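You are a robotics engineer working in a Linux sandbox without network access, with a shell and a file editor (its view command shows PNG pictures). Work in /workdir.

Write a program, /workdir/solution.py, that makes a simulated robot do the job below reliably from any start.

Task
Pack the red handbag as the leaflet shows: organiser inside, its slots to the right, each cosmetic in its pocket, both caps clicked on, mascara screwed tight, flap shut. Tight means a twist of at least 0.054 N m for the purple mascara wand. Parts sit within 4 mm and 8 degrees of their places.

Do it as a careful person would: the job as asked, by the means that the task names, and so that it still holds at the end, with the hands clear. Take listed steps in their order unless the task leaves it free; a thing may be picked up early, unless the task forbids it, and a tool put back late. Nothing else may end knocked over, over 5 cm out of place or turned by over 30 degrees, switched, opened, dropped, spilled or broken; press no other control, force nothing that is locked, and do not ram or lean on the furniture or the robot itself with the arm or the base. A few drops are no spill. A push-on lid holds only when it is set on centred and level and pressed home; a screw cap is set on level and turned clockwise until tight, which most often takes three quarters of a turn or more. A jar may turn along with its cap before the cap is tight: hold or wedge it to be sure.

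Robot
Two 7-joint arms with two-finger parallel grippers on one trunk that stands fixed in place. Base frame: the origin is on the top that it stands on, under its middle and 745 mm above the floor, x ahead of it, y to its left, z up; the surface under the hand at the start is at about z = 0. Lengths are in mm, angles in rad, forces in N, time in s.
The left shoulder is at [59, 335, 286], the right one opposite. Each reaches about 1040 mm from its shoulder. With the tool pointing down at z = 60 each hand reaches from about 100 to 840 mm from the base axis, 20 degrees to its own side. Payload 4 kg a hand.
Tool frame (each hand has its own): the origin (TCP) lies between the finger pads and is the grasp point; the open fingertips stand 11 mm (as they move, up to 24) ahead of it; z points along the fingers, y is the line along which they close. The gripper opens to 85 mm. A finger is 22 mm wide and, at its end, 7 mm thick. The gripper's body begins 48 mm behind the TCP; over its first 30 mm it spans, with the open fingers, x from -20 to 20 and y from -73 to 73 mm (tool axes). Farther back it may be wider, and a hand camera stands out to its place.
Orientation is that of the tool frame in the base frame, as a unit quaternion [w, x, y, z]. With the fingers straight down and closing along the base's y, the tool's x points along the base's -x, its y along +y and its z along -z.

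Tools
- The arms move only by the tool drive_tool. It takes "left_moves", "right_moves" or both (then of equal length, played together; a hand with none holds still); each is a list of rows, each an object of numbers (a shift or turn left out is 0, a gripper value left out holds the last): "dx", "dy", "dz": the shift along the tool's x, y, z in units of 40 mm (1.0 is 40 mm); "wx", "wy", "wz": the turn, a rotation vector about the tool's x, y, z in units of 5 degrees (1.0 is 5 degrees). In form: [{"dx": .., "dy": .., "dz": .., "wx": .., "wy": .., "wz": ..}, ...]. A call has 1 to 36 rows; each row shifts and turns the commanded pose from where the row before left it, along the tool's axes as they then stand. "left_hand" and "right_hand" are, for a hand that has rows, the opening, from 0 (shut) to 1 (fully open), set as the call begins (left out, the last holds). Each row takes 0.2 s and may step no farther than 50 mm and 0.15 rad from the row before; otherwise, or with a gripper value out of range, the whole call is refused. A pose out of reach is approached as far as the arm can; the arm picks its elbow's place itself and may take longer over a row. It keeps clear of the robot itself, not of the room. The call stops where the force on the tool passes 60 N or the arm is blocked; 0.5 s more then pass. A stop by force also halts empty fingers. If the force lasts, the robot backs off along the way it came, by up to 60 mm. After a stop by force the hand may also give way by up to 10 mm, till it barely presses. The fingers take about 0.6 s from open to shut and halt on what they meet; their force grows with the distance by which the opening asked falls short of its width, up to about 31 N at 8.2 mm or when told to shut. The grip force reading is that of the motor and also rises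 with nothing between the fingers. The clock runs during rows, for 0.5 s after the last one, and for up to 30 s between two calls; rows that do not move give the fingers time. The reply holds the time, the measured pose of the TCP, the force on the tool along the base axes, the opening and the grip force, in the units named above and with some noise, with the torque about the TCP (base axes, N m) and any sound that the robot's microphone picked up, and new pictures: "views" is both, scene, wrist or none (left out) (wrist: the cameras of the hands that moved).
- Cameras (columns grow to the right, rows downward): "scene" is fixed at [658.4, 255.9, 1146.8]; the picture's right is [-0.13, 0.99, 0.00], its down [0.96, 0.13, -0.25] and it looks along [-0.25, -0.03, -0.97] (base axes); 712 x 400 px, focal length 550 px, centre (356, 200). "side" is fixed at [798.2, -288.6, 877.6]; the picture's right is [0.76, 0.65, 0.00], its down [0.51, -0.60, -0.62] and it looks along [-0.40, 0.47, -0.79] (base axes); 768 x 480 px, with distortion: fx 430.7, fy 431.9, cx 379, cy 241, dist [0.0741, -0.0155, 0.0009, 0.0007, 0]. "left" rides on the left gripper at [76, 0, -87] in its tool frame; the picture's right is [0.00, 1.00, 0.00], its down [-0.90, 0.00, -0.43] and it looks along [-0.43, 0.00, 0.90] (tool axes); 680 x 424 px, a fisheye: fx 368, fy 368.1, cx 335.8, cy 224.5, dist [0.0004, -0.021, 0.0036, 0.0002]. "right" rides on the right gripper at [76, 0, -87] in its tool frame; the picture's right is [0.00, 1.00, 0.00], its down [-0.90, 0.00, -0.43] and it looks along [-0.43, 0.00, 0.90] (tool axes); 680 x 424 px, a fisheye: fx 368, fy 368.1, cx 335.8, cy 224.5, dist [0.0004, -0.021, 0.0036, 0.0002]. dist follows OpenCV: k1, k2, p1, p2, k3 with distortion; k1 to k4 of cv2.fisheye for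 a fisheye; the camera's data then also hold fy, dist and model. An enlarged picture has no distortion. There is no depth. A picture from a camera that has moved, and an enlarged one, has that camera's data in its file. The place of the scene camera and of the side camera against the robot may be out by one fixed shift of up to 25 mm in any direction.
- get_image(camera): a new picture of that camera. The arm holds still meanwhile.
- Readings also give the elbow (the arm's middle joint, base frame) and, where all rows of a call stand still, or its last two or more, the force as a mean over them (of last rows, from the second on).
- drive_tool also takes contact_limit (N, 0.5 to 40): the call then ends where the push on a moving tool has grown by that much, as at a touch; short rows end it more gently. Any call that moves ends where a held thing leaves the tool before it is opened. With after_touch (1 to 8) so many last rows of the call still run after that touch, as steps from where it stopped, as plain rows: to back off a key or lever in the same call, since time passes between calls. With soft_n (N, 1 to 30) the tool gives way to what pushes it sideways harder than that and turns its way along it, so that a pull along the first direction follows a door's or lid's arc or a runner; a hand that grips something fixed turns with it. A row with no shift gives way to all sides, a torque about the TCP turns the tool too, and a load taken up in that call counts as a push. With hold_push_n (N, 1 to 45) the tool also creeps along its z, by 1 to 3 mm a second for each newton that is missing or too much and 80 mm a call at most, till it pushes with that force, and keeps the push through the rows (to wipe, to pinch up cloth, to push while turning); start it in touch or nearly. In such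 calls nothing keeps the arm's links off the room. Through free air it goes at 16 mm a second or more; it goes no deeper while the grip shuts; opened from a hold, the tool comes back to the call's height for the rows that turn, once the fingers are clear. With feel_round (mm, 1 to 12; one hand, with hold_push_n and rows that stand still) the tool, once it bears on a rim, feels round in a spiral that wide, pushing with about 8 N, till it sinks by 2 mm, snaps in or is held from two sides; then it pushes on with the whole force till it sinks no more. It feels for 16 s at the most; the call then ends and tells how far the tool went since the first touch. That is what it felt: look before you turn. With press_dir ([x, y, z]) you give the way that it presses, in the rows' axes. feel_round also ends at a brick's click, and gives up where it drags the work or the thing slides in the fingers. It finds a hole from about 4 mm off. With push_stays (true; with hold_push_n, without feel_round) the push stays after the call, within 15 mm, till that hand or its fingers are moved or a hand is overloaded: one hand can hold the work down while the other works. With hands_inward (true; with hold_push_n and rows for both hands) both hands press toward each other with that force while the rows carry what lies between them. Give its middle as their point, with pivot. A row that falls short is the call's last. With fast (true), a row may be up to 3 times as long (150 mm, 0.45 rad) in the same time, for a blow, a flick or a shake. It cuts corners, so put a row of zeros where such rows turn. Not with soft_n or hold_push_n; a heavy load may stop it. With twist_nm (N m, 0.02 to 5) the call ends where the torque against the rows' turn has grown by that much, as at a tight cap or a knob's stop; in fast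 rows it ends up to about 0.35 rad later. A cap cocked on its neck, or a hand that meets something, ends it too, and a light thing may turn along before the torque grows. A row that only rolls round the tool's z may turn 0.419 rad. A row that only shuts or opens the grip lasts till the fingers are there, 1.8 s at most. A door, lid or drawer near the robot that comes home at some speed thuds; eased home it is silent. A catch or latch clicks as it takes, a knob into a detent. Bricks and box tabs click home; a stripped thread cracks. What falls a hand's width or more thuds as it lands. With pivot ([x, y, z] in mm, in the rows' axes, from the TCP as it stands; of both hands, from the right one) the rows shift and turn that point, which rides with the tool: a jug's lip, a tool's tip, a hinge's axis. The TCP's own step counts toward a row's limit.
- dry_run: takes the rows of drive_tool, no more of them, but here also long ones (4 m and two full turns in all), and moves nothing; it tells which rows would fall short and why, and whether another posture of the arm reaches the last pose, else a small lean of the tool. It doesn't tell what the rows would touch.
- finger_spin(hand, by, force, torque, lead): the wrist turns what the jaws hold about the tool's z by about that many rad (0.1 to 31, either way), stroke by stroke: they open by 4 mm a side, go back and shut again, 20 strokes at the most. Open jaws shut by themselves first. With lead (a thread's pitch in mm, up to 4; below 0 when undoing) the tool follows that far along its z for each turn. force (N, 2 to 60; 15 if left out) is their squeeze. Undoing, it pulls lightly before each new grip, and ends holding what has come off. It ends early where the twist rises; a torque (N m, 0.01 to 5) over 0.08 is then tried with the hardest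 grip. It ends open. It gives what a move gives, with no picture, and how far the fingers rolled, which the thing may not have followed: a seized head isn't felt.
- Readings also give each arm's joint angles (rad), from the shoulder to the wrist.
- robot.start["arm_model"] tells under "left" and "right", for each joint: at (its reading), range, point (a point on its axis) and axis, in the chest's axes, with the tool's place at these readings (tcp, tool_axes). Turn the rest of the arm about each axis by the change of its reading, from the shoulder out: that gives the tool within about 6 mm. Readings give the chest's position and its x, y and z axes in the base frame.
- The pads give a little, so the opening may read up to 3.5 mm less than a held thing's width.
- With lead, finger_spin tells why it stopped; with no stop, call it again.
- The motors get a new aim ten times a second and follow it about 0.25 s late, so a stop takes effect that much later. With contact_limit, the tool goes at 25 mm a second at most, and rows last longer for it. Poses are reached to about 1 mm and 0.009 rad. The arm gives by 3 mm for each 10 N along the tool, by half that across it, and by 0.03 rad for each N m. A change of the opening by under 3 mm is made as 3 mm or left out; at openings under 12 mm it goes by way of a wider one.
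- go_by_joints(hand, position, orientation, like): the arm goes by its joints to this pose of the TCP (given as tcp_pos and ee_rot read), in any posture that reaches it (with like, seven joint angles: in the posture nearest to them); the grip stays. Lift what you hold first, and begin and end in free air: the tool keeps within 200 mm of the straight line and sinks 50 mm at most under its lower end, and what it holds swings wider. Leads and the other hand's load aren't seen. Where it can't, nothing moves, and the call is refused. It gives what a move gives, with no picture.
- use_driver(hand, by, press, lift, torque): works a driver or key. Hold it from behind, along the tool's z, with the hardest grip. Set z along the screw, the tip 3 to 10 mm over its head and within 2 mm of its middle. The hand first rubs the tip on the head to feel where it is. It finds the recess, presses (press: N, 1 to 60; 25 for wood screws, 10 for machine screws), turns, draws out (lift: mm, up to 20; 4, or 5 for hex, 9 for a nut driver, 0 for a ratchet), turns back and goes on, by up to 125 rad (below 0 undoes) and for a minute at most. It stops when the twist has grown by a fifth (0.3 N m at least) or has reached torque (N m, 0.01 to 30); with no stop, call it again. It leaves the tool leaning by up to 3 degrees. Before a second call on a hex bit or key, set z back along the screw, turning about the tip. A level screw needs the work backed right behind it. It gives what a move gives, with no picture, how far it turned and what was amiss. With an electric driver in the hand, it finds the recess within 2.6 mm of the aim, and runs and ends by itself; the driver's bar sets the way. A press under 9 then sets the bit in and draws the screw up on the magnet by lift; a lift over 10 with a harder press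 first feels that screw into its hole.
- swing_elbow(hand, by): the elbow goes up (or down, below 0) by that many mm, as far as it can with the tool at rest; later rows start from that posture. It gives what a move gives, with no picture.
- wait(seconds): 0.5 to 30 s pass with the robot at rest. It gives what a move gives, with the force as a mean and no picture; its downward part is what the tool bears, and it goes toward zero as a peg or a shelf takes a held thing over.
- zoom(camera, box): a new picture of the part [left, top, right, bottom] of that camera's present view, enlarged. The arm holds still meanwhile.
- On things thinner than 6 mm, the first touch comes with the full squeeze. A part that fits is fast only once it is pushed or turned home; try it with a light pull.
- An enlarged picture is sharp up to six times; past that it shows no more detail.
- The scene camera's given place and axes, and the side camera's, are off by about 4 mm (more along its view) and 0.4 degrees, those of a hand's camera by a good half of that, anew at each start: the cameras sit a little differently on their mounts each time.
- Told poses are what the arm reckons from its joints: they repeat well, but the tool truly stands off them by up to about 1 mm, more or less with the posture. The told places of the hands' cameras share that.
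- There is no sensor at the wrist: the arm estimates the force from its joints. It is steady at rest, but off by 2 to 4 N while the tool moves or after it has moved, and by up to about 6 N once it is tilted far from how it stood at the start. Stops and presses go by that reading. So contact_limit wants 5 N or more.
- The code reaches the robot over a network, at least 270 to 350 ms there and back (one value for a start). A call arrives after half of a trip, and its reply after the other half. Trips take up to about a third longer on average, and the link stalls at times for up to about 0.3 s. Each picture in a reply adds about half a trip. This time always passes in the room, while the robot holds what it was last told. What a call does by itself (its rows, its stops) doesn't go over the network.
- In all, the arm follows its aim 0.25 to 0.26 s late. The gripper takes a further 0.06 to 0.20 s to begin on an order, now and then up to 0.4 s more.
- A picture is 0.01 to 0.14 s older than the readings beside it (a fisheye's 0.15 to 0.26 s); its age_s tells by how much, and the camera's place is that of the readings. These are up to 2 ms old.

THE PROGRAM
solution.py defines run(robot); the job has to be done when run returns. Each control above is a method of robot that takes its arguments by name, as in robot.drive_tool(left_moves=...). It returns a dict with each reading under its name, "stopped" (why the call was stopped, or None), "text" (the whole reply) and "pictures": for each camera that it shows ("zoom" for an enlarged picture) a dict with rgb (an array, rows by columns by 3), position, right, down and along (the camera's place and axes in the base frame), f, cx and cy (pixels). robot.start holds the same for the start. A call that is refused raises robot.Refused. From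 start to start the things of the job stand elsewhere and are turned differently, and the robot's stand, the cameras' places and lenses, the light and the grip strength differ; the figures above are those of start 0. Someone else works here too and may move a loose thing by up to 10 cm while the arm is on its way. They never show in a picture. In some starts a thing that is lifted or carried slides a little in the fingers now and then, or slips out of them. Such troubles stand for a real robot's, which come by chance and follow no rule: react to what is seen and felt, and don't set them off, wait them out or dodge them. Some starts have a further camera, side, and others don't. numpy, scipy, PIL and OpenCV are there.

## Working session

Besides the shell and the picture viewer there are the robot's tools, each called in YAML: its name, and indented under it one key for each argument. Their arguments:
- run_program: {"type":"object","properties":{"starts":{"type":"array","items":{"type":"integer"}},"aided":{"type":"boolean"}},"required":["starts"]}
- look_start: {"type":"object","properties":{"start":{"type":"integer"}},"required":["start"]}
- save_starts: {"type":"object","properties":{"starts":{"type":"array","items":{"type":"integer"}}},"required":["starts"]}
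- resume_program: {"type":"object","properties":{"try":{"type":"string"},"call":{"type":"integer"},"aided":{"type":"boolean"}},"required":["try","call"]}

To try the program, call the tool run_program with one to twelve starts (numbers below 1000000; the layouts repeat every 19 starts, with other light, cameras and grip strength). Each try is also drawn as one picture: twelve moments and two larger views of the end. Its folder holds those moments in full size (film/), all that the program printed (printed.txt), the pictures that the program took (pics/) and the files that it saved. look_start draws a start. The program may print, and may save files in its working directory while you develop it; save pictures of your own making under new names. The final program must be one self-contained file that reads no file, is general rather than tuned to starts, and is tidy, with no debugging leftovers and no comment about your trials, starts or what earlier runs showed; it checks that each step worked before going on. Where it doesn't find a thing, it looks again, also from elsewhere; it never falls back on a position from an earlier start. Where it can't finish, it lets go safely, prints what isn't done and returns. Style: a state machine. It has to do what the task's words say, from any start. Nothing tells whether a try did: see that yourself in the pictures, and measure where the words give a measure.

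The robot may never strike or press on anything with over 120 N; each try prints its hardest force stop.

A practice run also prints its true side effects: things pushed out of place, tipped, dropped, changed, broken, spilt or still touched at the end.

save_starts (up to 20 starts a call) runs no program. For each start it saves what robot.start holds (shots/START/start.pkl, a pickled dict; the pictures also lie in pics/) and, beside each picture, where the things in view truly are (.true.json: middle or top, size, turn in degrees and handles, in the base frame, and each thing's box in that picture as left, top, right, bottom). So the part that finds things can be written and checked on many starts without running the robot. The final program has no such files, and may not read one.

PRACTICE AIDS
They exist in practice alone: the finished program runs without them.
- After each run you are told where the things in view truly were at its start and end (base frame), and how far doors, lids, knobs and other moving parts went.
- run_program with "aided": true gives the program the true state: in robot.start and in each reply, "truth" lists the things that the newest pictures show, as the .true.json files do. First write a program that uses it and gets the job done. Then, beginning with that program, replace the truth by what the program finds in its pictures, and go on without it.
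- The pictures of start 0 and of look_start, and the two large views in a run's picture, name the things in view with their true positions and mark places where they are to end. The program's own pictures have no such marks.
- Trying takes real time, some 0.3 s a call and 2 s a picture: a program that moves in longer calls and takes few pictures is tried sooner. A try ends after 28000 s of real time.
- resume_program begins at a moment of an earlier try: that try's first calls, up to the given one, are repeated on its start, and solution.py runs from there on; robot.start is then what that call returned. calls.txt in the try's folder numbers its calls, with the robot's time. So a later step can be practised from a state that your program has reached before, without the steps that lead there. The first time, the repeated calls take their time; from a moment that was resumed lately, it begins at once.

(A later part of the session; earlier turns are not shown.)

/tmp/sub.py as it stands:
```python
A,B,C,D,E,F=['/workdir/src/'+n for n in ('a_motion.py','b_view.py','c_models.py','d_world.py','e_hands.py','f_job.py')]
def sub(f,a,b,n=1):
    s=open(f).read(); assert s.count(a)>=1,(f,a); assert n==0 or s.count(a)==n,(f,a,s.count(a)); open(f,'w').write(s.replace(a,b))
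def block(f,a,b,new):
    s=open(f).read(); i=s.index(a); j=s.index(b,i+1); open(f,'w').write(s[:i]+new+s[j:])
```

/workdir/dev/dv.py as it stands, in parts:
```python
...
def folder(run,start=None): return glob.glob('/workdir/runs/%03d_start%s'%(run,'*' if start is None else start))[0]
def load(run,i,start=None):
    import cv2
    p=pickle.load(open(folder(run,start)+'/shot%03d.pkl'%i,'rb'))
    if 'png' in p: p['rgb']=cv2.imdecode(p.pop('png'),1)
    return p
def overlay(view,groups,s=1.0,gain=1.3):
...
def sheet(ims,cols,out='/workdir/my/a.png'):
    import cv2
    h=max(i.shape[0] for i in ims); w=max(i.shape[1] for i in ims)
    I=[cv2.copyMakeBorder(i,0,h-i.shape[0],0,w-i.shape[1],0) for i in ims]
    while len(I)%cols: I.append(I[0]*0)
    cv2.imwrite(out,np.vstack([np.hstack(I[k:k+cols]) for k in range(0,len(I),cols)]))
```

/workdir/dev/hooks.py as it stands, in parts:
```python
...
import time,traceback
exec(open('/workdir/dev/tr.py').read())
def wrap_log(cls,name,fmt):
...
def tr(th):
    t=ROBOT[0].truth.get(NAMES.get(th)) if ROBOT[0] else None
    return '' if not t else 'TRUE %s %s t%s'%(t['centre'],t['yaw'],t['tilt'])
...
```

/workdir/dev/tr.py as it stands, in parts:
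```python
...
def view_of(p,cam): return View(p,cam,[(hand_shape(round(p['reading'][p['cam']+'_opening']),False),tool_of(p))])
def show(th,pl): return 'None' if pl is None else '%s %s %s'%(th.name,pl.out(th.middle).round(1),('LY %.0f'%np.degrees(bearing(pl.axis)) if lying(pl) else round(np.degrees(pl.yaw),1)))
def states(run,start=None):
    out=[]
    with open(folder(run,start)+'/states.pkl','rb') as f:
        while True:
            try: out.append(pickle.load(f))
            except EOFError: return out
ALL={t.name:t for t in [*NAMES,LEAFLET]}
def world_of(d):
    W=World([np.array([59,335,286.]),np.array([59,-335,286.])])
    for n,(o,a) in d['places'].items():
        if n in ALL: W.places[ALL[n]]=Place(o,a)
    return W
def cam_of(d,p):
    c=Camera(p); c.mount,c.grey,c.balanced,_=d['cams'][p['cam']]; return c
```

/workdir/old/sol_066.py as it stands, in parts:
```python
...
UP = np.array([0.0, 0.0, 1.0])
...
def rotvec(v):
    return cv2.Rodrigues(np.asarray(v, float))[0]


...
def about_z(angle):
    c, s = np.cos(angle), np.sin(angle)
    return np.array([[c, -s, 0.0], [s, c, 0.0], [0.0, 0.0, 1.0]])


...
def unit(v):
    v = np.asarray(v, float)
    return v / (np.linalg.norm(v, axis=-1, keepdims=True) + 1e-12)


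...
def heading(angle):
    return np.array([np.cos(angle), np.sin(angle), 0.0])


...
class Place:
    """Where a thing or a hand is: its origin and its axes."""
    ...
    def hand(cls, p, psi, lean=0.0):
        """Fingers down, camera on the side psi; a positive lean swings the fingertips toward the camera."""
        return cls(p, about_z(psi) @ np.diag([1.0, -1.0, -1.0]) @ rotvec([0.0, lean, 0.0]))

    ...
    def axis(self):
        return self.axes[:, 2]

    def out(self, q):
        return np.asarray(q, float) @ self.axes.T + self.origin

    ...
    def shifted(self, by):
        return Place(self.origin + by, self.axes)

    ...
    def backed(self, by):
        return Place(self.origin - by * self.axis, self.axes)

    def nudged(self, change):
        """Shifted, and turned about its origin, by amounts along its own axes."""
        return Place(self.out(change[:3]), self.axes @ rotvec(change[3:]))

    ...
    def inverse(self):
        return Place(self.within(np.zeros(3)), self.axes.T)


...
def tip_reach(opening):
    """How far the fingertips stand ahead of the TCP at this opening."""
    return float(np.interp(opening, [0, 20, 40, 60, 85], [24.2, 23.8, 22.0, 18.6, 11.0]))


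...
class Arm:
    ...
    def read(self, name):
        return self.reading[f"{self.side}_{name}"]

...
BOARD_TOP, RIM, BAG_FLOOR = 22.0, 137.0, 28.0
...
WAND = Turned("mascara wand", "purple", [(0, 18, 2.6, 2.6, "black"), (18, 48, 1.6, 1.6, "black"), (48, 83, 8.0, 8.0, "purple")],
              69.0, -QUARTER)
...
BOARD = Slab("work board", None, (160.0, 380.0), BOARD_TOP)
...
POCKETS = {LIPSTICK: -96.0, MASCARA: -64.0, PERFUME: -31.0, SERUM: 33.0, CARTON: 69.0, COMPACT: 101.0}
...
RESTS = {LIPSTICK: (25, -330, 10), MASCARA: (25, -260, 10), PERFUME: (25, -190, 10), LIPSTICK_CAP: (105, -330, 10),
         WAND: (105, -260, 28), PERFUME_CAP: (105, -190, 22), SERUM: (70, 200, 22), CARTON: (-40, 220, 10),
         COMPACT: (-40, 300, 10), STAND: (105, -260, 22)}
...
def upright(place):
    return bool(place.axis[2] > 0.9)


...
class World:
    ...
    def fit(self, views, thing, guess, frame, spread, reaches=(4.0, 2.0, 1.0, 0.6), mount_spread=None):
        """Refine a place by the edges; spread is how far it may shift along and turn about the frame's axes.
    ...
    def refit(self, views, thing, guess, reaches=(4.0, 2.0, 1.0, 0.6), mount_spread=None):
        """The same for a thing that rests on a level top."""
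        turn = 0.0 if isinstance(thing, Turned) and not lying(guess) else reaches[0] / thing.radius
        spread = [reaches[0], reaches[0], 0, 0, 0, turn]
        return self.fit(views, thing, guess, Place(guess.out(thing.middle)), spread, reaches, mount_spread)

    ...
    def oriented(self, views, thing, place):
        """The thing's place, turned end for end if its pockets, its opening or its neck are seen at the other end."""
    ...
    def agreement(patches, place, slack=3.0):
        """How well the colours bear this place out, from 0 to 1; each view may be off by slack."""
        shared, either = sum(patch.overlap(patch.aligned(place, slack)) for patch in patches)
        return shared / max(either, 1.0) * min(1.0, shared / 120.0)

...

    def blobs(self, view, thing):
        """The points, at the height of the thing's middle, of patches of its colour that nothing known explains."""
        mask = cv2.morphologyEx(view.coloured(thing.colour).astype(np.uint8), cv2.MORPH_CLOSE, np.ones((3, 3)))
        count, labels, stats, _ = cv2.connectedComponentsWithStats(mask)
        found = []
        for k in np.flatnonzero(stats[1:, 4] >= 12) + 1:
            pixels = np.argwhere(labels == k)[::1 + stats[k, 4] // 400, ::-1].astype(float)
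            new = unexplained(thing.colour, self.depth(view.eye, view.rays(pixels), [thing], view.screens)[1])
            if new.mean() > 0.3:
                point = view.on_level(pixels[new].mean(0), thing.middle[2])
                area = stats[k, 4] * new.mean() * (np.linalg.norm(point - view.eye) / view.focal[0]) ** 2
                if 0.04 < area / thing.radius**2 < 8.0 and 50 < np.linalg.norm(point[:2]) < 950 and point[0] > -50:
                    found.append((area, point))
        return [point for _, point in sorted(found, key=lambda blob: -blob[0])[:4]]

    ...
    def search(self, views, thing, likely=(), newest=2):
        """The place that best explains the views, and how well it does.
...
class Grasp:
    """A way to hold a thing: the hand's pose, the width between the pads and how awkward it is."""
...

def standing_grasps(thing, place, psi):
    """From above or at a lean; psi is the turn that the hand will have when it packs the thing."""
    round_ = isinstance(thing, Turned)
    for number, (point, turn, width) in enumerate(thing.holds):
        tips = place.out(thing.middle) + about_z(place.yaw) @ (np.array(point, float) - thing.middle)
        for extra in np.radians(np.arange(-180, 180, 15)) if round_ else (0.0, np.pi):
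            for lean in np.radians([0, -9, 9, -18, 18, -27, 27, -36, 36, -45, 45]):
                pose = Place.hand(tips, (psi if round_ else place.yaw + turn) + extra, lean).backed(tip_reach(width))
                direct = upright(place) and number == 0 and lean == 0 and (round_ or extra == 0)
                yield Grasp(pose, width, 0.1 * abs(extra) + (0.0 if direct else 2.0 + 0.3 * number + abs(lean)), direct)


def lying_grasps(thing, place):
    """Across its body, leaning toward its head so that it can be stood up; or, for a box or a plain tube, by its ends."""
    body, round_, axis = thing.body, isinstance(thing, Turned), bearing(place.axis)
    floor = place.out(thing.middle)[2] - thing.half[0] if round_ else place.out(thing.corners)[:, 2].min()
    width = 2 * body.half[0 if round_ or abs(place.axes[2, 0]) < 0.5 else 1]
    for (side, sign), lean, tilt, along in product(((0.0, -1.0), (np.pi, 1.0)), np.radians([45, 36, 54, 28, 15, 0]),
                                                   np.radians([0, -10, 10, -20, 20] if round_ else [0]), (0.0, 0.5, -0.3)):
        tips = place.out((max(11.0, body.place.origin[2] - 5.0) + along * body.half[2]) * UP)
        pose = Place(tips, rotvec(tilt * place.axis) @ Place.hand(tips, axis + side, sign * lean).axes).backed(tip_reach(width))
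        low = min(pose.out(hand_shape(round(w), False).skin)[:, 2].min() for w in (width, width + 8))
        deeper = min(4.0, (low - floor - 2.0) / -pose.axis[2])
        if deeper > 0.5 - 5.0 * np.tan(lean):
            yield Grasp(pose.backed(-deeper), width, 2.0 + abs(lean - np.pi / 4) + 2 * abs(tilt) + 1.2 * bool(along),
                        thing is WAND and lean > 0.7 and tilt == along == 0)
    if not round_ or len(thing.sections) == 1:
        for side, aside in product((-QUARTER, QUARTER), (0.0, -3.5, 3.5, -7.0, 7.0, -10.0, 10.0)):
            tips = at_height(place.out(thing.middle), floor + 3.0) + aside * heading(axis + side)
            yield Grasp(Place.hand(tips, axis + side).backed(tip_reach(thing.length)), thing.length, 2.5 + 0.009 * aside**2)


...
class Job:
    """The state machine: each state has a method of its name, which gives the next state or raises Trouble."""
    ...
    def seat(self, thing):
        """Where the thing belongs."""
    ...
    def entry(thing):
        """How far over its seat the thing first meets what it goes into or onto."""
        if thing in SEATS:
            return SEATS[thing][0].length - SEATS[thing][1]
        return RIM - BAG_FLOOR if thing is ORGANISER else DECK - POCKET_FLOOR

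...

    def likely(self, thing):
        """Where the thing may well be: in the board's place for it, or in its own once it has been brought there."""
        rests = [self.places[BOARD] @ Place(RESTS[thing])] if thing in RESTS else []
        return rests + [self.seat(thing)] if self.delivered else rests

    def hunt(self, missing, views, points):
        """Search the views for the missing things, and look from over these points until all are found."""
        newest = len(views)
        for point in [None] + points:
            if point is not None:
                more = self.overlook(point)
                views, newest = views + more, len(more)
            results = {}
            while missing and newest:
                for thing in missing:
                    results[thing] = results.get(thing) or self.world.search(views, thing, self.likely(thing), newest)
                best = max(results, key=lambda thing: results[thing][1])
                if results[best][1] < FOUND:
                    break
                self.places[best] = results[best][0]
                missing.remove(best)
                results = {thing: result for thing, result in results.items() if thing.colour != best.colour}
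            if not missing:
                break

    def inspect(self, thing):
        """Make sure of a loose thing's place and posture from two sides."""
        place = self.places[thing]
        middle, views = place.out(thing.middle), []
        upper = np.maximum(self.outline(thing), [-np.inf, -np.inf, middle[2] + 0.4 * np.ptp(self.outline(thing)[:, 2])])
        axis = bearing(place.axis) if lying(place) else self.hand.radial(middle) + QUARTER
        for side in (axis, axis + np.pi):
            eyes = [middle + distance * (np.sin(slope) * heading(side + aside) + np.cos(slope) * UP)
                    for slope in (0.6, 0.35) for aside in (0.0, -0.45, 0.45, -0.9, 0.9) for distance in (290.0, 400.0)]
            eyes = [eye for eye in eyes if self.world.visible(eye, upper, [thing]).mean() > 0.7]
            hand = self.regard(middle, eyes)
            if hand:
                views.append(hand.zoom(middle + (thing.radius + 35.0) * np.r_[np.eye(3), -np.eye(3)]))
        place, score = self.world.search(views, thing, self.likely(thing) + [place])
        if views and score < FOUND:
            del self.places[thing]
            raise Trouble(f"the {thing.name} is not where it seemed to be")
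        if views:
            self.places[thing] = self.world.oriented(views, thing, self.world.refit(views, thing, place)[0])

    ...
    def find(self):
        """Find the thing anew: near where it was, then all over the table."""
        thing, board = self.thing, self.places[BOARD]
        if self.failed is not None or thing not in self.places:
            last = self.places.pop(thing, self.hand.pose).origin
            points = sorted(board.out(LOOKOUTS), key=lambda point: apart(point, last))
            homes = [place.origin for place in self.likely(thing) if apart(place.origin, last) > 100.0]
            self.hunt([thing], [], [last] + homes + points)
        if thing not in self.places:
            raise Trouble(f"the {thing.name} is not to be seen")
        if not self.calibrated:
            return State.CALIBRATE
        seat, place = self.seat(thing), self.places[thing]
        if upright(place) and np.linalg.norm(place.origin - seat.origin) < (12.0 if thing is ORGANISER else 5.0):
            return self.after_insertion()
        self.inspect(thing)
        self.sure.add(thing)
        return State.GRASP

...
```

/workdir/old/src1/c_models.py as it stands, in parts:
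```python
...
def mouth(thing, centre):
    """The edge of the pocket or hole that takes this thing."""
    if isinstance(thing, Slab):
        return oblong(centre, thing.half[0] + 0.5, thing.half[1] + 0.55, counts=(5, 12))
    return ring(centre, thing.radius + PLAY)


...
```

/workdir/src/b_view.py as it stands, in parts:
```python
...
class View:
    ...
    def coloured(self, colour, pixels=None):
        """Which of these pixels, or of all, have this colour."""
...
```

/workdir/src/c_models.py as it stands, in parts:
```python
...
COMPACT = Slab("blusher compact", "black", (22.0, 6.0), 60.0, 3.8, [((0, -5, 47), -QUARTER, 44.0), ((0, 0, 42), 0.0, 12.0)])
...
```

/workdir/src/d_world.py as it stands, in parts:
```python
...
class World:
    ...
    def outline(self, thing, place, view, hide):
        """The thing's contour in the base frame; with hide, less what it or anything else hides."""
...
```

run_program:
  starts: [198,0,2,5,7,10]
  aided: true

```text
start 198: the program ran to its end; ended at 238 s after 120 calls; force stops 0; side effects: none; picture: runs/067_start198/film.png
truly, at the start (base frame, mm): red handbag middle [343.0, 310.0, 80.0], turned 86.0 degrees; beige organiser middle [221.0, 59.0, 72.0], turned 86.0 degrees; gold lipstick middle [336.0, -21.0, 46.0], turned 86.0 degrees; purple mascara middle [340.0, 49.0, 41.0], turned 86.0 degrees; teal perfume spray middle [345.0, 119.0, 50.0], turned 86.0 degrees; orange serum bottle middle [417.0, 505.0, 69.0], turned 86.0 degrees; pink highlighter carton middle [308.0, 533.0, 46.0], turned 86.0 degrees; black blusher compact middle [314.0, 612.0, 40.0], turned 86.0 degrees; gold lipstick cap middle [415.0, -26.0, 31.0], turned 86.0 degrees; purple mascara wand middle [420.0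, 44.0, 70.0], turned 86.0 degrees; teal perfume cap middle [425.0, 114.0, 35.0], turned 86.0 degrees; steel wand stand middle [420.0, 44.0, 49.0], turned 86.0 degrees; red handbag flap middle [233.0, 317.0, 163.0], turned to 172.0 degrees (shut 0.0, open 172.0); white work board middle [333.0, 310.0, 11.0], turned 86.0 degrees
truly, at the end (base frame, mm): red handbag middle [343.0, 310.0, 80.0], turned 86.0 degrees; beige organiser middle [221.0, 59.0, 72.0], turned 86.0 degrees; gold lipstick middle [338.0, -31.0, 50.0], turned 85.0 degrees; purple mascara middle [341.0, 50.0, 41.0], turned 83.0 degrees; teal perfume spray middle [345.0, 119.0, 50.0], turned 86.0 degrees; orange serum bottle middle [417.0, 505.0, 69.0], turned 86.0 degrees; pink highlighter carton middle [341.0, 531.0, 45.0], turned 86.0 degrees; black blusher compact middle [309.0, 612.0, 45.0], turned 86.0 degrees; gold lipstick cap middle [416.0, -26.0, 31.0], turned 86.0 degrees; purple mascara wand middle [421.0, 44.0, 70.0], turned 98.0 degrees; teal perfume cap middle [425.0, 114.0, 35.0], turned 86.0 degrees; steel wand stand middle [420.0, 44.0, 49.0], turned 86.0 degrees; red handbag flap middle [233.0, 317.0, 163.0], turned to 172.0 degrees (shut 0.0, open 172.0); white work board middle [333.0, 310.0, 11.0], turned 86.0 degrees
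truly, parts that move: red handbag flap turns from 0 (shut) to 172 (open) degrees: 172 at the start, 172 to 172 on the way, 172 at the end
blusher c - 21.9 tilt 18 [-5.3, 0.6, 5.0]
highlight - 33.1 tilt 90 [33.0, -1.3, -1.0]
perfume - 17.7 tilt 0 [-0.6, -0.1, 0.0]
mascara - 33.6 tilt 0 [1.5, 0.8, 0.0]
lipstick W 7.2 tilt 21 [3.2, -10.5, 4.5]
lipstick  W 9.4 tilt 0 [1.4, -0.5, 0.0]
mascara w - 35.7 tilt 0 [0.3, 0.7, 0.5]
Not done: organiser, perfume, mascara, lipstick, perfume cap, lipstick cap, mascara wand, blusher compact, highlighter carton, serum, flap.

start 0: the program ran to its end; ended at 202 s after 92 calls; force stops 0; side effects: none; picture: runs/067_start0/film.png
truly, at the start (base frame, mm): red handbag middle [355.0, 292.0, 80.0], turned 90.0 degrees; beige organiser middle [251.0, 34.0, 72.0], turned 90.0 degrees; gold lipstick middle [371.0, -38.0, 46.0], turned 90.0 degrees; purple mascara middle [371.0, 32.0, 41.0], turned 90.0 degrees; teal perfume spray middle [523.0, 239.0, 40.0], turned 43.0 degrees; orange serum bottle middle [415.0, 493.0, 69.0], turned 90.0 degrees; pink highlighter carton middle [305.0, 512.0, 46.0], turned 90.0 degrees; black blusher compact middle [305.0, 592.0, 40.0], turned 90.0 degrees; gold lipstick cap middle [463.0, -108.0, 10.0], turned 120.0 degrees; purple mascara wand middle [451.0, 33.0, 70.0], turned 90.0 degrees; teal perfume cap middle [451.0, 103.0, 35.0], turned 90.0 degrees; steel wand stand middle [451.0, 33.0, 49.0], turned 90.0 degrees; red handbag flap middle [245.0, 292.0, 163.0], turned to 172.0 degrees (shut 0.0, open 172.0); white work board middle [345.0, 292.0, 11.0], turned 90.0 degrees; handbag leaflet middle [40.0, 615.0, 133.0], turned 81.0 degrees
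truly, at the end (base frame, mm): red handbag middle [355.0, 292.0, 80.0], turned 90.0 degrees; beige organiser middle [251.0, 34.0, 72.0], turned 90.0 degrees; gold lipstick middle [371.0, -38.0, 46.0], turned 92.0 degrees; purple mascara middle [389.0, 12.0, 30.0], turned 35.0 degrees; teal perfume spray middle [523.0, 239.0, 40.0], turned 43.0 degrees; orange serum bottle middle [415.0, 493.0, 69.0], turned 90.0 degrees; pink highlighter carton middle [312.0, 513.0, 51.0], turned 90.0 degrees; black blusher compact middle [305.0, 586.0, 43.0], turned 90.0 degrees; gold lipstick cap middle [463.0, -108.0, 10.0], turned 120.0 degrees; purple mascara wand middle [449.0, 35.0, 70.0], turned 79.0 degrees; teal perfume cap middle [451.0, 103.0, 35.0], turned 90.0 degrees; steel wand stand middle [450.0, 33.0, 49.0], turned 90.0 degrees; red handbag flap middle [245.0, 292.0, 163.0], turned to 172.0 degrees (shut 0.0, open 172.0); white work board middle [345.0, 292.0, 11.0], turned 90.0 degrees
truly, parts that move: red handbag flap turns from 0 (shut) to 172 (open) degrees: 172 at the start, 172 to 172 on the way, 172 at the end
blusher c W 6.3 tilt 15 [0.6, -6.0, 4.0]
highlight - 36.6 tilt 16 [7.5, 0.7, 5.0]
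mascara - 53.9 tilt 90 [18.9, -20.4, -11.0]
lipstick W 8.8 tilt 0 [0.8, -0.5, 0.5]
mascara w - 63.0 tilt 2 [-1.3, 1.9, 0.5]
Not done: organiser, perfume, mascara, lipstick, perfume cap, lipstick cap, mascara wand, blusher compact, highlighter carton, serum, flap.

start 2: the program ran to its end; ended at 199 s after 97 calls; force stops 0; side effects: none; picture: runs/067_start2/film.png
truly, at the start (base frame, mm): red handbag middle [366.0, 314.0, 80.0], turned 91.0 degrees; beige organiser middle [264.0, 55.0, 72.0], turned 91.0 degrees; gold lipstick middle [385.0, -15.0, 46.0], turned 91.0 degrees; purple mascara middle [384.0, 55.0, 41.0], turned 91.0 degrees; teal perfume spray middle [383.0, 125.0, 50.0], turned 91.0 degrees; orange serum bottle middle [423.0, 515.0, 69.0], turned 91.0 degrees; pink highlighter carton middle [313.0, 534.0, 46.0], turned 91.0 degrees; black blusher compact middle [312.0, 614.0, 40.0], turned 91.0 degrees; gold lipstick cap middle [481.0, -76.0, 10.0], turned -66.0 degrees; purple mascara wand middle [464.0, 56.0, 70.0], turned 91.0 degrees; teal perfume cap middle [463.0, 126.0, 35.0], turned 91.0 degrees; red handbag flap middle [256.0, 313.0, 163.0], turned to 172.0 degrees (shut 0.0, open 172.0); steel wand stand middle [464.0, 56.0, 49.0], turned 91.0 degrees; white work board middle [356.0, 314.0, 11.0], turned 91.0 degrees
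truly, at the end (base frame, mm): red handbag middle [366.0, 314.0, 80.0], turned 91.0 degrees; beige organiser middle [264.0, 55.0, 72.0], turned 91.0 degrees; gold lipstick middle [382.0, 11.0, 32.0], turned -2.0 degrees; purple mascara middle [383.0, 59.0, 42.0], turned 72.0 degrees; teal perfume spray middle [390.0, 126.0, 53.0], turned 86.0 degrees; orange serum bottle middle [423.0, 515.0, 69.0], turned 91.0 degrees; pink highlighter carton middle [280.0, 534.0, 45.0], turned 92.0 degrees; black blusher compact middle [337.0, 579.0, 28.0], turned 68.0 degrees; gold lipstick cap middle [481.0, -76.0, 10.0], turned -66.0 degrees; purple mascara wand middle [462.0, 55.0, 70.0], turned 81.0 degrees; teal perfume cap middle [463.0, 126.0, 35.0], turned 91.0 degrees; steel wand stand middle [463.0, 56.0, 49.0], turned 90.0 degrees; red handbag flap middle [256.0, 313.0, 163.0], turned to 172.0 degrees (shut 0.0, open 172.0); white work board middle [356.0, 314.0, 11.0], turned 91.0 degrees
truly, parts that move: red handbag flap turns from 0 (shut) to 172 (open) degrees: 172 at the start, 172 to 172 on the way, 172 at the end
blusher c - 66.2 tilt 90 [25.8, -34.6, -12.0]
highlight - 51.2 tilt 90 [-32.2, 0.2, -1.0]
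perfume - 36.3 tilt 13 [8.2, 1.1, 3.0]
mascara W 9.9 tilt 12 [0.8, -5.4, 3.0]
lipstick - 20.6 tilt 90 [-1.7, 26.6, -13.5]
mascara w - 62.3 tilt 0 [-0.8, -0.3, 0.5]
Not done: organiser, perfume, mascara, lipstick, perfume cap, lipstick cap, mascara wand, blusher compact, highlighter carton, serum, flap.

start 5: the program ran to its end; ended at 242 s after 107 calls; force stops 0; side effects: none; picture: runs/067_start5/film.png
truly, at the start (base frame, mm): red handbag middle [368.0, 296.0, 80.0], turned 91.0 degrees; beige organiser middle [270.0, 36.0, 72.0], turned 91.0 degrees; gold lipstick middle [192.0, 40.0, 36.0], turned -35.0 degrees; purple mascara middle [390.0, 37.0, 41.0], turned 91.0 degrees; teal perfume spray middle [138.0, 142.0, 11.0], turned 78.0 degrees; orange serum bottle middle [423.0, 498.0, 69.0], turned 91.0 degrees; pink highlighter carton middle [312.0, 515.0, 46.0], turned 91.0 degrees; black blusher compact middle [310.0, 595.0, 40.0], turned 91.0 degrees; gold lipstick cap middle [472.0, -31.0, 31.0], turned 91.0 degrees; purple mascara wand middle [470.0, 39.0, 70.0], turned 91.0 degrees; teal perfume cap middle [468.0, 109.0, 35.0], turned 91.0 degrees; steel wand stand middle [470.0, 39.0, 49.0], turned 91.0 degrees; red handbag flap middle [258.0, 293.0, 163.0], turned to 172.0 degrees (shut 0.0, open 172.0); white work board middle [358.0, 296.0, 11.0], turned 91.0 degrees
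truly, at the end (base frame, mm): red handbag middle [368.0, 293.0, 80.0], turned 92.0 degrees; beige organiser middle [270.0, 36.0, 72.0], turned 91.0 degrees; gold lipstick middle [192.0, 40.0, 36.0], turned -35.0 degrees; purple mascara middle [386.0, 44.0, 46.0], turned 94.0 degrees; teal perfume spray middle [138.0, 142.0, 11.0], turned 78.0 degrees; orange serum bottle middle [423.0, 498.0, 69.0], turned 91.0 degrees; pink highlighter carton middle [313.0, 508.0, 49.0], turned 91.0 degrees; black blusher compact middle [311.0, 589.0, 43.0], turned 91.0 degrees; gold lipstick cap middle [470.0, -45.0, 31.0], turned 176.0 degrees; purple mascara wand middle [472.0, 39.0, 70.0], turned 89.0 degrees; teal perfume cap middle [468.0, 109.0, 35.0], turned 91.0 degrees; steel wand stand middle [470.0, 39.0, 49.0], turned 91.0 degrees; red handbag flap middle [258.0, 289.0, 163.0], turned to 172.0 degrees (shut 0.0, open 172.0); white work board middle [358.0, 296.0, 11.0], turned 91.0 degrees
truly, parts that move: red handbag flap turns from 0 (shut) to 172 (open) degrees: 172 at the start, 172 to 172 on the way, 172 at the end
blusher c W 9.0 tilt 17 [0.3, -6.6, 4.0]
highlight W 7.8 tilt 15 [1.2, -8.8, 4.0]
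mascara W 6.0 tilt 18 [-2.6, 6.4, 5.0]
lipstick  - 66.1 tilt 89 [-1.7, -15.2, 0.0]
mascara w - 56.2 tilt 1 [1.1, -0.1, 0.5]
Not done: organiser, perfume, mascara, lipstick, perfume cap, lipstick cap, mascara wand, blusher compact, highlighter carton, serum, flap.

start 7: the program ran to its end; ended at 214 s after 96 calls; force stops 0; side effects: none; picture: runs/067_start7/film.png
truly, at the start (base frame, mm): red handbag middle [355.0, 301.0, 80.0], turned 88.0 degrees; beige organiser middle [239.0, 47.0, 72.0], turned 88.0 degrees; gold lipstick middle [516.0, 202.0, 36.0], turned 77.0 degrees; purple mascara middle [359.0, 41.0, 41.0], turned 88.0 degrees; teal perfume spray middle [362.0, 110.0, 50.0], turned 88.0 degrees; orange serum bottle middle [423.0, 498.0, 69.0], turned 88.0 degrees; pink highlighter carton middle [314.0, 523.0, 46.0], turned 88.0 degrees; black blusher compact middle [317.0, 603.0, 40.0], turned 88.0 degrees; gold lipstick cap middle [467.0, -111.0, 10.0], turned -64.0 degrees; purple mascara wand middle [439.0, 37.0, 70.0], turned 88.0 degrees; teal perfume cap middle [442.0, 107.0, 35.0], turned 88.0 degrees; steel wand stand middle [439.0, 37.0, 49.0], turned 88.0 degrees; red handbag flap middle [245.0, 305.0, 163.0], turned to 172.0 degrees (shut 0.0, open 172.0); white work board middle [345.0, 301.0, 11.0], turned 88.0 degrees
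truly, at the end (base frame, mm): red handbag middle [355.0, 301.0, 80.0], turned 88.0 degrees; beige organiser middle [239.0, 47.0, 72.0], turned 88.0 degrees; gold lipstick middle [516.0, 202.0, 36.0], turned 77.0 degrees; purple mascara middle [385.0, 42.0, 30.0], turned 98.0 degrees; teal perfume spray middle [399.0, 95.0, 34.0], turned 33.0 degrees; orange serum bottle middle [423.0, 498.0, 69.0], turned 88.0 degrees; pink highlighter carton middle [314.0, 521.0, 46.0], turned 88.0 degrees; black blusher compact middle [316.0, 596.0, 44.0], turned 88.0 degrees; gold lipstick cap middle [467.0, -111.0, 10.0], turned -64.0 degrees; purple mascara wand middle [439.0, 38.0, 70.0], turned 100.0 degrees; teal perfume cap middle [442.0, 107.0, 35.0], turned 88.0 degrees; steel wand stand middle [438.0, 38.0, 49.0], turned 88.0 degrees; red handbag flap middle [245.0, 305.0, 163.0], turned to 172.0 degrees (shut 0.0, open 172.0); white work board middle [345.0, 301.0, 11.0], turned 88.0 degrees
truly, parts that move: red handbag flap turns from 0 (shut) to 172 (open) degrees: 172 at the start, 172 to 172 on the way, 172 at the end
blusher c W 6.9 tilt 17 [0.2, -7.6, 4.0]
highlight W 6.6 tilt 9 [1.6, -4.7, 1.0]
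perfume W 10.2 tilt 90 [24.8, -25.5, -17.0]
mascara - 30.2 tilt 90 [26.9, 1.5, -11.0]
mascara w - 67.3 tilt 0 [0.6, 0.5, 0.5]
Not done: organiser, perfume, mascara, lipstick, perfume cap, lipstick cap, mascara wand, blusher compact, highlighter carton, serum, flap.

start 10: the program ran to its end; ended at 222 s after 100 calls; force stops 0; side effects: none; picture: runs/067_start10/film.png
truly, at the start (base frame, mm): red handbag middle [437.0, 191.0, 80.0], turned 44.0 degrees; beige organiser middle [178.0, 87.0, 72.0], turned 44.0 degrees; gold lipstick middle [210.0, -49.0, 46.0], turned 44.0 degrees; purple mascara middle [260.0, -1.0, 41.0], turned 44.0 degrees; teal perfume spray middle [300.0, 313.0, 40.0], turned -170.0 degrees; orange serum bottle middle [622.0, 287.0, 69.0], turned 44.0 degrees; pink highlighter carton middle [560.0, 380.0, 46.0], turned 44.0 degrees; black blusher compact middle [617.0, 435.0, 40.0], turned 44.0 degrees; gold lipstick cap middle [265.0, -107.0, 31.0], turned 44.0 degrees; purple mascara wand middle [316.0, -58.0, 70.0], turned 44.0 degrees; teal perfume cap middle [366.0, -10.0, 35.0], turned 44.0 degrees; red handbag flap middle [360.0, 270.0, 163.0], turned to 172.0 degrees (shut 0.0, open 172.0); handbag leaflet middle [289.0, 597.0, 133.0], turned 50.0 degrees; steel wand stand middle [316.0, -58.0, 49.0], turned 44.0 degrees; white work board middle [430.0, 198.0, 11.0], turned 44.0 degrees
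truly, at the end (base frame, mm): red handbag middle [437.0, 191.0, 80.0], turned 44.0 degrees; beige organiser middle [178.0, 87.0, 72.0], turned 44.0 degrees; gold lipstick middle [191.0, -71.0, 32.0], turned -42.0 degrees; purple mascara middle [258.0, -12.0, 45.0], turned 39.0 degrees; teal perfume spray middle [300.0, 313.0, 40.0], turned -170.0 degrees; orange serum bottle middle [622.0, 287.0, 69.0], turned 44.0 degrees; pink highlighter carton middle [554.0, 369.0, 54.0], turned 43.0 degrees; black blusher compact middle [611.0, 388.0, 28.0], turned 126.0 degrees; gold lipstick cap middle [264.0, -89.0, 31.0], turned -13.0 degrees; purple mascara wand middle [316.0, -58.0, 70.0], turned 44.0 degrees; teal perfume cap middle [366.0, -10.0, 35.0], turned 44.0 degrees; steel wand stand middle [316.0, -59.0, 49.0], turned 44.0 degrees; red handbag flap middle [360.0, 270.0, 163.0], turned to 172.0 degrees (shut 0.0, open 172.0); white work board middle [430.0, 198.0, 11.0], turned 44.0 degrees
truly, parts that move: red handbag flap turns from 0 (shut) to 172 (open) degrees: 172 at the start, 172 to 172 on the way, 172 at the end
blusher c - 37.4 tilt 90 [-6.6, -48.0, -12.0]
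highlight - 29.9 tilt 23 [-6.0, -11.8, 8.0]
mascara W 8.2 tilt 23 [-4.2, -10.2, 5.0]
lipstick - 48.5 tilt 89 [-18.9, -22.3, -13.5]
lipstick  - 32.2 tilt 89 [-2.0, 16.4, 0.0]
mascara w - 51.9 tilt 0 [-0.2, -0.9, 0.5]
Not done: organiser, perfume, mascara, lipstick, perfume cap, lipstick cap, mascara wand, blusher compact, highlighter carton, serum, flap.
```

```bash
cd /workdir && cp old/sol_066.py solution.py && grep -h "insert: .*slipped out" runs/*/printed.txt | sort | uniq -c; grep -n "upright(" src/*.py | cut -c1-150; python3 - <<'E'
exec(open('/tmp/sub.py').read())
sub(D,"return bool(place.axis[2] > 0.9)","return bool(place.axis[2] > 0.5)")
sub(D,'''    def blobs(self, view, thing):''','''    def askew(self, views, thing, mouth):
        """The place of the thing if it leans with its foot caught in the mouth of a hole; None if it seems not to lean."""
        patches = self.patches(views, thing, mouth)
        guesses = [mouth.nudged(np.r_[0, 0, 0, tilt * heading(k * np.pi / 6)]).backed(5.0)
                   for tilt in (0.15, 0.3, 0.45) for k in range(12)]
        guess = max(guesses, key=lambda place: self.agreement(patches, place, 1.0))
        spread = [2.0, 2.0, 3.0, 0.1, 0.1, 0.05 * isinstance(thing, Slab)]
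        place = self.fit(views, thing, guess, mouth, spread, (5.0, 3.0, 1.5, 0.8))[0]
        return place if 0.7 < place.axis[2] < 0.996 else None

    def blobs(self, view, thing):''')
block(F,'    def likely(self, thing):','    def hunt(','''    def likely(self, thing, views):
        """Where the thing may well be: in the board's place for it or, once brought there, in its own; or askew in a hole."""
        homes = [(self.places[BOARD] @ Place(RESTS[thing]), BOARD_TOP - RESTS[thing][2])] if thing in RESTS else []
        homes += [(self.seat(thing), self.entry(thing) * (thing in POCKETS))] if self.delivered else []
        mouths = [home.shifted(depth * UP) for home, depth in homes if depth > 0 and len(views) > 1]
        return [home for home, _ in homes] + list(filter(None, (self.world.askew(views, thing, mouth) for mouth in mouths)))

''')
sub(F,"self.likely(thing), newest)","self.likely(thing, views), newest)")
sub(F,"self.likely(thing) + [place]","self.likely(thing, views) + [place]")
sub(F,"for place in self.likely(thing) if","for place in self.likely(thing, []) if")
block(E,'def standing_grasps(','def lying_grasps(','''def standing_grasps(thing, place, psi):
    """From above, along the thing or at a lean to it; psi is the turn that the hand will have when it packs the thing."""
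    round_, hinge = isinstance(thing, Turned), np.cross(UP, place.axis) * np.sign(place.axis[2])
    askew = Place(place.out(thing.middle), rotvec(unit(hinge) * np.arcsin(np.linalg.norm(hinge))))
    yaw = (askew.inverse() @ place).yaw
    for number, (point, turn, width) in enumerate(thing.holds):
        tips = about_z(yaw) @ (np.array(point, float) - thing.middle)
        for extra in np.radians(np.arange(-180, 180, 15)) if round_ else (0.0, np.pi):
            for lean in np.radians([0, -9, 9, -18, 18, -27, 27, -36, 36, -45, 45]):
                pose = askew @ Place.hand(tips, (psi if round_ else yaw + turn) + extra, lean).backed(tip_reach(width))
                direct = upright(place) and number == 0 and lean == 0 and (round_ or extra == 0)
                yield Grasp(pose, width, 0.1 * abs(extra) + (0.0 if direct else 2.0 + 0.3 * number + abs(lean)), direct)


''')
E
cat > /tmp/askew.py <<'E'
exec(open('/workdir/dev/tr.py').read())
import json,time,types
run=int(sys.argv[1])
for f in sorted(glob.glob('/workdir/runs/%03d_start*/drops.json'%run)):
    st=int(f.split('start')[1].split('/')[0]); S=[s for s in states(run,st) if s['state']=='rec']
    for line,d in zip(open(f),S):
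        r=json.loads(line); th=ALL[r['thing']]; W=world_of(d)
        if th is WAND: continue
        P=[load(run,k,st) for k in r['shots']]; V=[view_of(p,cam_of(d,p)) for p in P]
        J=types.SimpleNamespace(places=W.places,world=W,delivered=False)
        def rep(pl,sc): return 'None' if pl is None else 'tilt %3.0f err %s sc %.2f'%(np.degrees(np.arccos(pl.axis[2])),(pl.out(th.middle)-r['centre']).round(1),sc)
        a=W.search(V[:1],th,Job.likely(J,th,V[:1]),1)
        s='%3d %-18s true %2d | over %s'%(st,th.name,r['tilt'],rep(*a))
        if len(V)>1:
            t0=time.time(); L=Job.likely(J,th,V[1:]); t1=time.time()-t0
            pl,sc=W.search(V[1:],th,L+([a[0]] if a[0] else []))
            pl=W.oriented(V[1:],th,W.refit(V[1:],th,pl)[0])
            old=W.search(V[1:],th,L[:1]+([a[0]] if a[0] else []))
            s+=' | two %s (old %.2f) %.1fs'%(rep(pl,sc),old[1],t1)
        print(s)
E
python3 /tmp/askew.py 67
```

```text
      1 insert: the mascara slipped out of the fingers
      1 insert: the perfume slipped out of the fingers
src/d_world.py:6:def upright(place):
src/e_hands.py:235:                direct = upright(place) and number == 0 and lean == 0 and (round_ or extra == 0)
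src/e_hands.py:356:            if grasp.landing is None and not upright(place) and grasp.cost + self.DETOUR < limit:
src/e_hands.py:407:                        and self.plan(thing, place, 1.0 if upright(place) else 4.0)):
src/f_job.py:263:        if upright(place) and np.linalg.norm(place.origin - seat.origin) < (12.0 if thing is ORGANISER else 5.0):
src/f_job.py:292:        if isinstance(thing, Slab) and upright(place) and np.cos(place.yaw - self.places[BAG].yaw) < 0:
  0 blusher compact    true 15 | over tilt  90 err [ -3.3  -8.6 -16. ] sc 0.60 | two tilt  16 err [-0.1 -0.2  0.8] sc 0.83 (old 0.66) 0.2s
  0 highlighter carton true 16 | over tilt   0 err [-5.9  0.4 -5. ] sc 0.84 | two tilt  16 err [-0.5 -0.3 -0.2] sc 0.89 (old 0.60) 0.2s
  0 mascara            true 90 | over tilt  90 err [-0.3  1.2  0. ] sc 0.88
  0 lipstick           true  0 | over tilt   0 err [-0.6  0.5 -0.5] sc 0.50
 10 blusher compact    true 90 | over tilt  90 err [-149.8 -113.2    0. ] sc 0.93
 10 highlighter carton true 23 | over tilt  90 err [ -3.9   0.3 -24. ] sc 0.54 | two tilt  23 err [-0.3  1.5 -0.6] sc 0.97 (old 0.49) 0.2s
 10 mascara            true 23 | over tilt  90 err [  0.6  -0.9 -16. ] sc 0.52 | two tilt  23 err [0.8 0.9 0. ] sc 0.97 (old 0.53) 0.1s
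 10 lipstick           true 89 | over tilt  90 err [ 0.8  2.3 -0.5] sc 0.88
 10 lipstick cap       true 89 | over tilt  90 err [1.9 1.1 0.5] sc 0.87
198 blusher compact    true 18 | over tilt   0 err [ 5.1 -2.  -5. ] sc 0.69 | two tilt  16 err [ 1.6 -2.8  1.7] sc 0.89 (old 0.69) 0.2s
198 highlighter carton true 90 | over tilt  90 err [-0.3 -1.8  0. ] sc 0.97
198 perfume            true  0 | over tilt   0 err [-0.2 -0.9  0. ] sc 0.92
198 mascara            true  0 | over tilt   0 err [-0.6  0.3  0. ] sc 1.00
198 lipstick           true 21 | over tilt   0 err [-3.   9.4 -4.5] sc 0.36 | two tilt  21 err [-0.  -0.2  0.1] sc 0.91 (old 0.42) 0.4s
198 lipstick cap       true  0 | over tilt   0 err [0.6 0.9 0. ] sc 1.00
  2 blusher compact    true 90 | over tilt  90 err [-5.4  2.2  0. ] sc 0.58
  2 highlighter carton true 90 | over tilt  90 err [-0.3  0.   0. ] sc 0.91
  2 perfume            true 13 | over tilt   0 err [-8.1  0.5 -3. ] sc 0.30 | two tilt  12 err [-0.3 -0.2 -0. ] sc 0.89 (old 0.55) 0.4s
  2 mascara            true 12 | over tilt   0 err [-1.  -3.9  9. ] sc 0.64 | two tilt  12 err [-1.   1.   1.1] sc 1.00 (old 0.63) 0.1s
  2 lipstick           true 90 | over tilt  90 err [-1.1  1.3 -0.5] sc 0.82
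  5 blusher compact    true 17 | over tilt  90 err [ -0.3  -8.7 -16. ] sc 0.60 | two tilt  18 err [-1.3 -0.2  1.1] sc 0.86 (old 0.60) 0.2s
  5 highlighter carton true 15 | over tilt   0 err [-0.9 -3.3  8. ] sc 0.55 | two tilt  16 err [-0.6  1.1  0.6] sc 0.89 (old 0.59) 0.2s
  5 mascara            true 18 | over tilt   0 err [ 2.3 -5.2 -5. ] sc 0.51 | two tilt  19 err [-1.8  1.  -1.1] sc 1.03 (old 0.46) 0.1s
  5 lipstick cap       true 89 | over tilt  90 err [0.5 1.8 0.5] sc 0.92
  7 blusher compact    true 17 | over tilt   0 err [-1.7 -0.8  8. ] sc 0.51 | two tilt  17 err [-0.7  0.8  0. ] sc 0.90 (old 0.56) 0.2s
  7 highlighter carton true  9 | over tilt   0 err [-0.5 -5.1 11. ] sc 0.75 | two tilt   9 err [ 0.6 -2.8  5.6] sc 0.83 (old 0.64) 0.2s
  7 perfume            true 90 | over tilt  90 err [-0.3  1.2  0.5] sc 0.85
  7 mascara            true 90 | over tilt  90 err [-0.3  1.   0. ] sc 0.90
```

```bash
cd /workdir && python3 - <<'E'
exec(open('/tmp/sub.py').read())
sub(D,'''        guesses = [mouth.nudged(np.r_[0, 0, 0, tilt * heading(k * np.pi / 6)]).backed(5.0)
                   for tilt in (0.15, 0.3, 0.45) for k in range(12)]
''','''        guesses = [mouth.nudged(np.r_[0, 0, 0, tilt * heading(k * np.pi / 6)]).backed(depth)
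                   for tilt, k, depth in product((0.15, 0.3, 0.45), range(12), (3.0, 6.5, 10.0))]
''')
E
python3 /tmp/askew.py 67 | grep two | cut -c1-32,80-; cat src/b_view.py | sed -n 1,100p; python3 - <<'E'
exec(open('/workdir/dev/tr.py').read())
import json,types
ims=[]
for st in (10,2):
    r=json.loads(open(folder(67,st)+'/drops.json').readline()); d=[s for s in states(67,st) if s['state']=='rec'][0]
    W=world_of(d); p=load(67,r['shots'][0],st); v=view_of(p,cam_of(d,p))
    pl,sc=W.search([v],COMPACT,[],1); print(show(COMPACT,pl),sc,W.blobs(v,COMPACT))
    ims.append(overlay(v,W.outline(COMPACT,pl,v,True),1.2)); ims.append(cv2.resize(np.dstack([v.coloured('black').astype(np.uint8)*255]*3),None,fx=1.2,fy=1.2))
sheet(ims,2)
E
```

```text
  0 blusher compact    true 15 || two tilt  16 err [-0.1 -0.1  0.8] sc 0.82 (old 0.66) 0.3s
  0 highlighter carton true 16 |wo tilt  16 err [-0.5 -0.3 -0.2] sc 0.89 (old 0.60) 0.4s
 10 highlighter carton true 23 || two tilt  23 err [-0.3  1.5 -0.6] sc 0.97 (old 0.49) 0.4s
 10 mascara            true 23 || two tilt  23 err [0.8 0.9 0. ] sc 0.97 (old 0.53) 0.3s
198 blusher compact    true 18 |wo tilt  16 err [ 0.9 -0.8 -2.7] sc 0.93 (old 0.69) 0.3s
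198 lipstick           true 21 |wo tilt  21 err [-0.  -0.2  0.1] sc 0.90 (old 0.42) 0.9s
  2 perfume            true 13 |wo tilt  10 err [-0.8 -1.5  2.8] sc 0.85 (old 0.55) 1.1s
  2 mascara            true 12 |wo tilt  11 err [-0.8  1.6 -0.8] sc 0.99 (old 0.63) 0.3s
  5 blusher compact    true 17 || two tilt  18 err [-1.3 -0.2  1.1] sc 0.86 (old 0.60) 0.3s
  5 highlighter carton true 15 |wo tilt  16 err [-0.7  1.1  0.6] sc 0.88 (old 0.59) 0.4s
  5 mascara            true 18 |wo tilt  18 err [-1.7  1.  -1. ] sc 1.03 (old 0.46) 0.3s
  7 blusher compact    true 17 |wo tilt  17 err [-0.7  0.8 -0. ] sc 0.90 (old 0.56) 0.3s
  7 highlighter carton true  9 |wo tilt   9 err [-1.  -0.2  0.4] sc 0.93 (old 0.64) 0.4s
# ---------------------------------------------------------------- pictures

CAMERA_AXES = ("right", "down", "along")
MIXED = np.array([[0.3, 0.3, 0.3], [1.0, -1.0, 0.0], [0.5, 0.5, -1.0]])
# Against the grey of the board: hue and how far it may stray (degrees), range of saturation, range of value.
COLOURS = {"red": (350, 18, 0.28, 1.0, 0.06, 1.3), "pink": (343, 16, 0.16, 0.42, 0.55, 3.0),
           "gold": (44, 11.5, 0.32, 1.0, 0.25, 3.0), "orange": (26.5, 9, 0.42, 1.0, 0.3, 3.0),
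           "beige": (22, 11, 0.14, 0.38, 0.3, 3.0), "teal": (178, 22, 0.22, 1.0, 0.15, 3.0),
           "purple": (266, 20, 0.2, 1.0, 0.1, 3.0), "black": (0, 180, 0.0, 0.25, 0.0, 0.56)}
LOOKALIKES = {"pink": "red", "black": "red", "red": "pink", "orange": "gold", "gold": "orange"}
# By how much each colour exceeds its surroundings in red, green and blue.
SENSES = {"gold": [0.5, 0.3, -0.8], "red": [0.9, -0.7, -0.2], "purple": [0.2, -0.8, 0.6], "teal": [-0.9, 0.5, 0.4],
          "orange": [0.8, 0.0, -0.8], "pink": [0.8, -0.8, 0.0], "black": [-0.33, -0.33, -0.33]}


class Camera:
    """What is learnt about a camera: its shift and turn away from where it is told to be, and its grey."""

    def __init__(self, picture):
        self.picture, self.mount = picture, np.zeros(6)
        self.grey, self.balanced = np.median(picture["rgb"].reshape(-1, 3), 0), False


class View:
    """A picture with its camera and with what stood in front of that, as pairs of a thing and its place."""

    def __init__(self, picture, camera, screens=()):
        self.picture, self.camera, self.screens = picture, camera, list(screens)
        self.rgb = cv2.GaussianBlur(picture["rgb"].astype(np.float32), (0, 0), 0.7)
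        self.height, self.width = self.rgb.shape[:2]
        self.told_axes = np.array([picture[k] for k in CAMERA_AXES], float)
        self.told_at = np.array(picture["position"], float)
        self.focal = np.array([picture["f"], picture.get("fy", picture["f"])], float)
        self.centre = np.array([picture["cx"], picture["cy"]], float) - 0.5

    def frame(self, mount=None):
        mount = self.camera.mount if mount is None else mount
        return rotvec(mount[3:]) @ self.told_axes, self.told_at + self.told_axes.T @ mount[:3]

    @property
    def eye(self):
        return self.frame()[1]

    def project(self, points, mount=None):
        axes, eye = self.frame(mount)
        q = (np.asarray(points, float) - eye) @ axes.T
        model, k = self.picture.get("model"), self.picture.get("dist")
        if model == "fisheye":
            r = np.hypot(q[..., 0], q[..., 1]) + 1e-9
            a = np.minimum(np.arctan2(r, q[..., 2]), 1.5)
            flat = q[..., :2] * (a * (1 + k[0] * a**2 + k[1] * a**4 + k[2] * a**6 + k[3] * a**8) / r)[..., None]
        else:
            flat = q[..., :2] / np.maximum(q[..., 2:], 1.0)
            if model == "radial":
                r2 = np.minimum((flat**2).sum(-1, keepdims=True), 2.0)
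                flat = flat * (1 + k[0] * r2 + k[1] * r2**2)
        return flat * self.focal + self.centre

    def rays(self, pixels):
        flat = (np.asarray(pixels, float) - self.centre) / self.focal
        model, k = self.picture.get("model"), self.picture.get("dist")
        seen = np.linalg.norm(flat, axis=-1, keepdims=True) + 1e-9
        a = seen
        for _ in range(8 * bool(model)):
            a = seen / (1 + k[0] * a**2 + k[1] * a**4 + (k[2] * a**6 + k[3] * a**8) * (model == "fisheye"))
        side, ahead = (np.sin(a), np.cos(a)) if model == "fisheye" else (a, np.ones_like(a))
        return unit(np.concatenate([flat / seen * side, ahead], -1) @ self.frame()[0])

    def on_level(self, pixels, z):
        rays, eye = self.rays(pixels), self.eye
        return eye + rays * (z - eye[2]) / np.minimum(rays[..., 2:], -1e-3)

    def shows(self, pixels, margin=3):
        return ((pixels >= margin) & (pixels <= [self.width - 1 - margin, self.height - 1 - margin])).all(-1)

    def sample(self, image, pixels):
        flat = pixels.reshape(len(pixels), -1, 2).astype(np.float32)
        found = cv2.remap(image, flat[..., 0], flat[..., 1], cv2.INTER_LINEAR, borderMode=cv2.BORDER_REPLICATE)
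        return found.reshape(pixels.shape[:-1] + image.shape[2:])

    def coloured(self, colour, pixels=None):
        """Which of these pixels, or of all, have this colour."""
        rgb = self.rgb if pixels is None else self.sample(self.rgb, pixels[:, None])
        hue, saturation, value = cv2.split(cv2.cvtColor((rgb / self.camera.grey).astype(np.float32), cv2.COLOR_RGB2HSV))
        middle, stray, pale, strong, dark, bright = COLOURS[colour]
        mask = (np.abs((hue - middle + 180) % 360 - 180) <= stray) & (pale <= saturation) & (saturation <= strong)
        mask &= (dark <= value) & (value <= bright)
        return mask if pixels is None else mask[:, 0]

    def edges(self, points, tangents, outward, reach, colour):
        """Search across each model edge, reach mm either way, for the best step from outside to this colour.

        With no colour, any step will do.
        Gives the pixels found, the normals, mm per pixel and the height of each step.
        """
        pixels = self.project(points)
        along = unit(self.project(points + 0.2 * tangents) - pixels)
        normals = np.stack([along[:, 1], -along[:, 0]], 1)
        normals *= np.where(((self.project(points + 0.2 * outward) - pixels) * normals).sum(1) < 0, -1, 1)[:, None]
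        scale = np.maximum((points - self.eye) @ self.told_axes[2], 20.0) / self.focal[0]
blusher compact [461.2 274.8  28. ] LY 7 0.926202034211743 [array([609.54, 395.55,  30.  ]), array([360.08, 502.63,  30.  ]), array([455.62, 287.96,  30.  ]), array([120.8 , 640.01,  30.  ])]
blusher compact [331.6 581.2  28. ] LY -34 0.5777302216615606 [array([725.05, 581.48,  30.  ]), array([ 81.4 , 472.84,  30.  ]), array([331.05, 580.6 ,  30.  ]), array([189.16, 524.8 ,  30.  ])]
```

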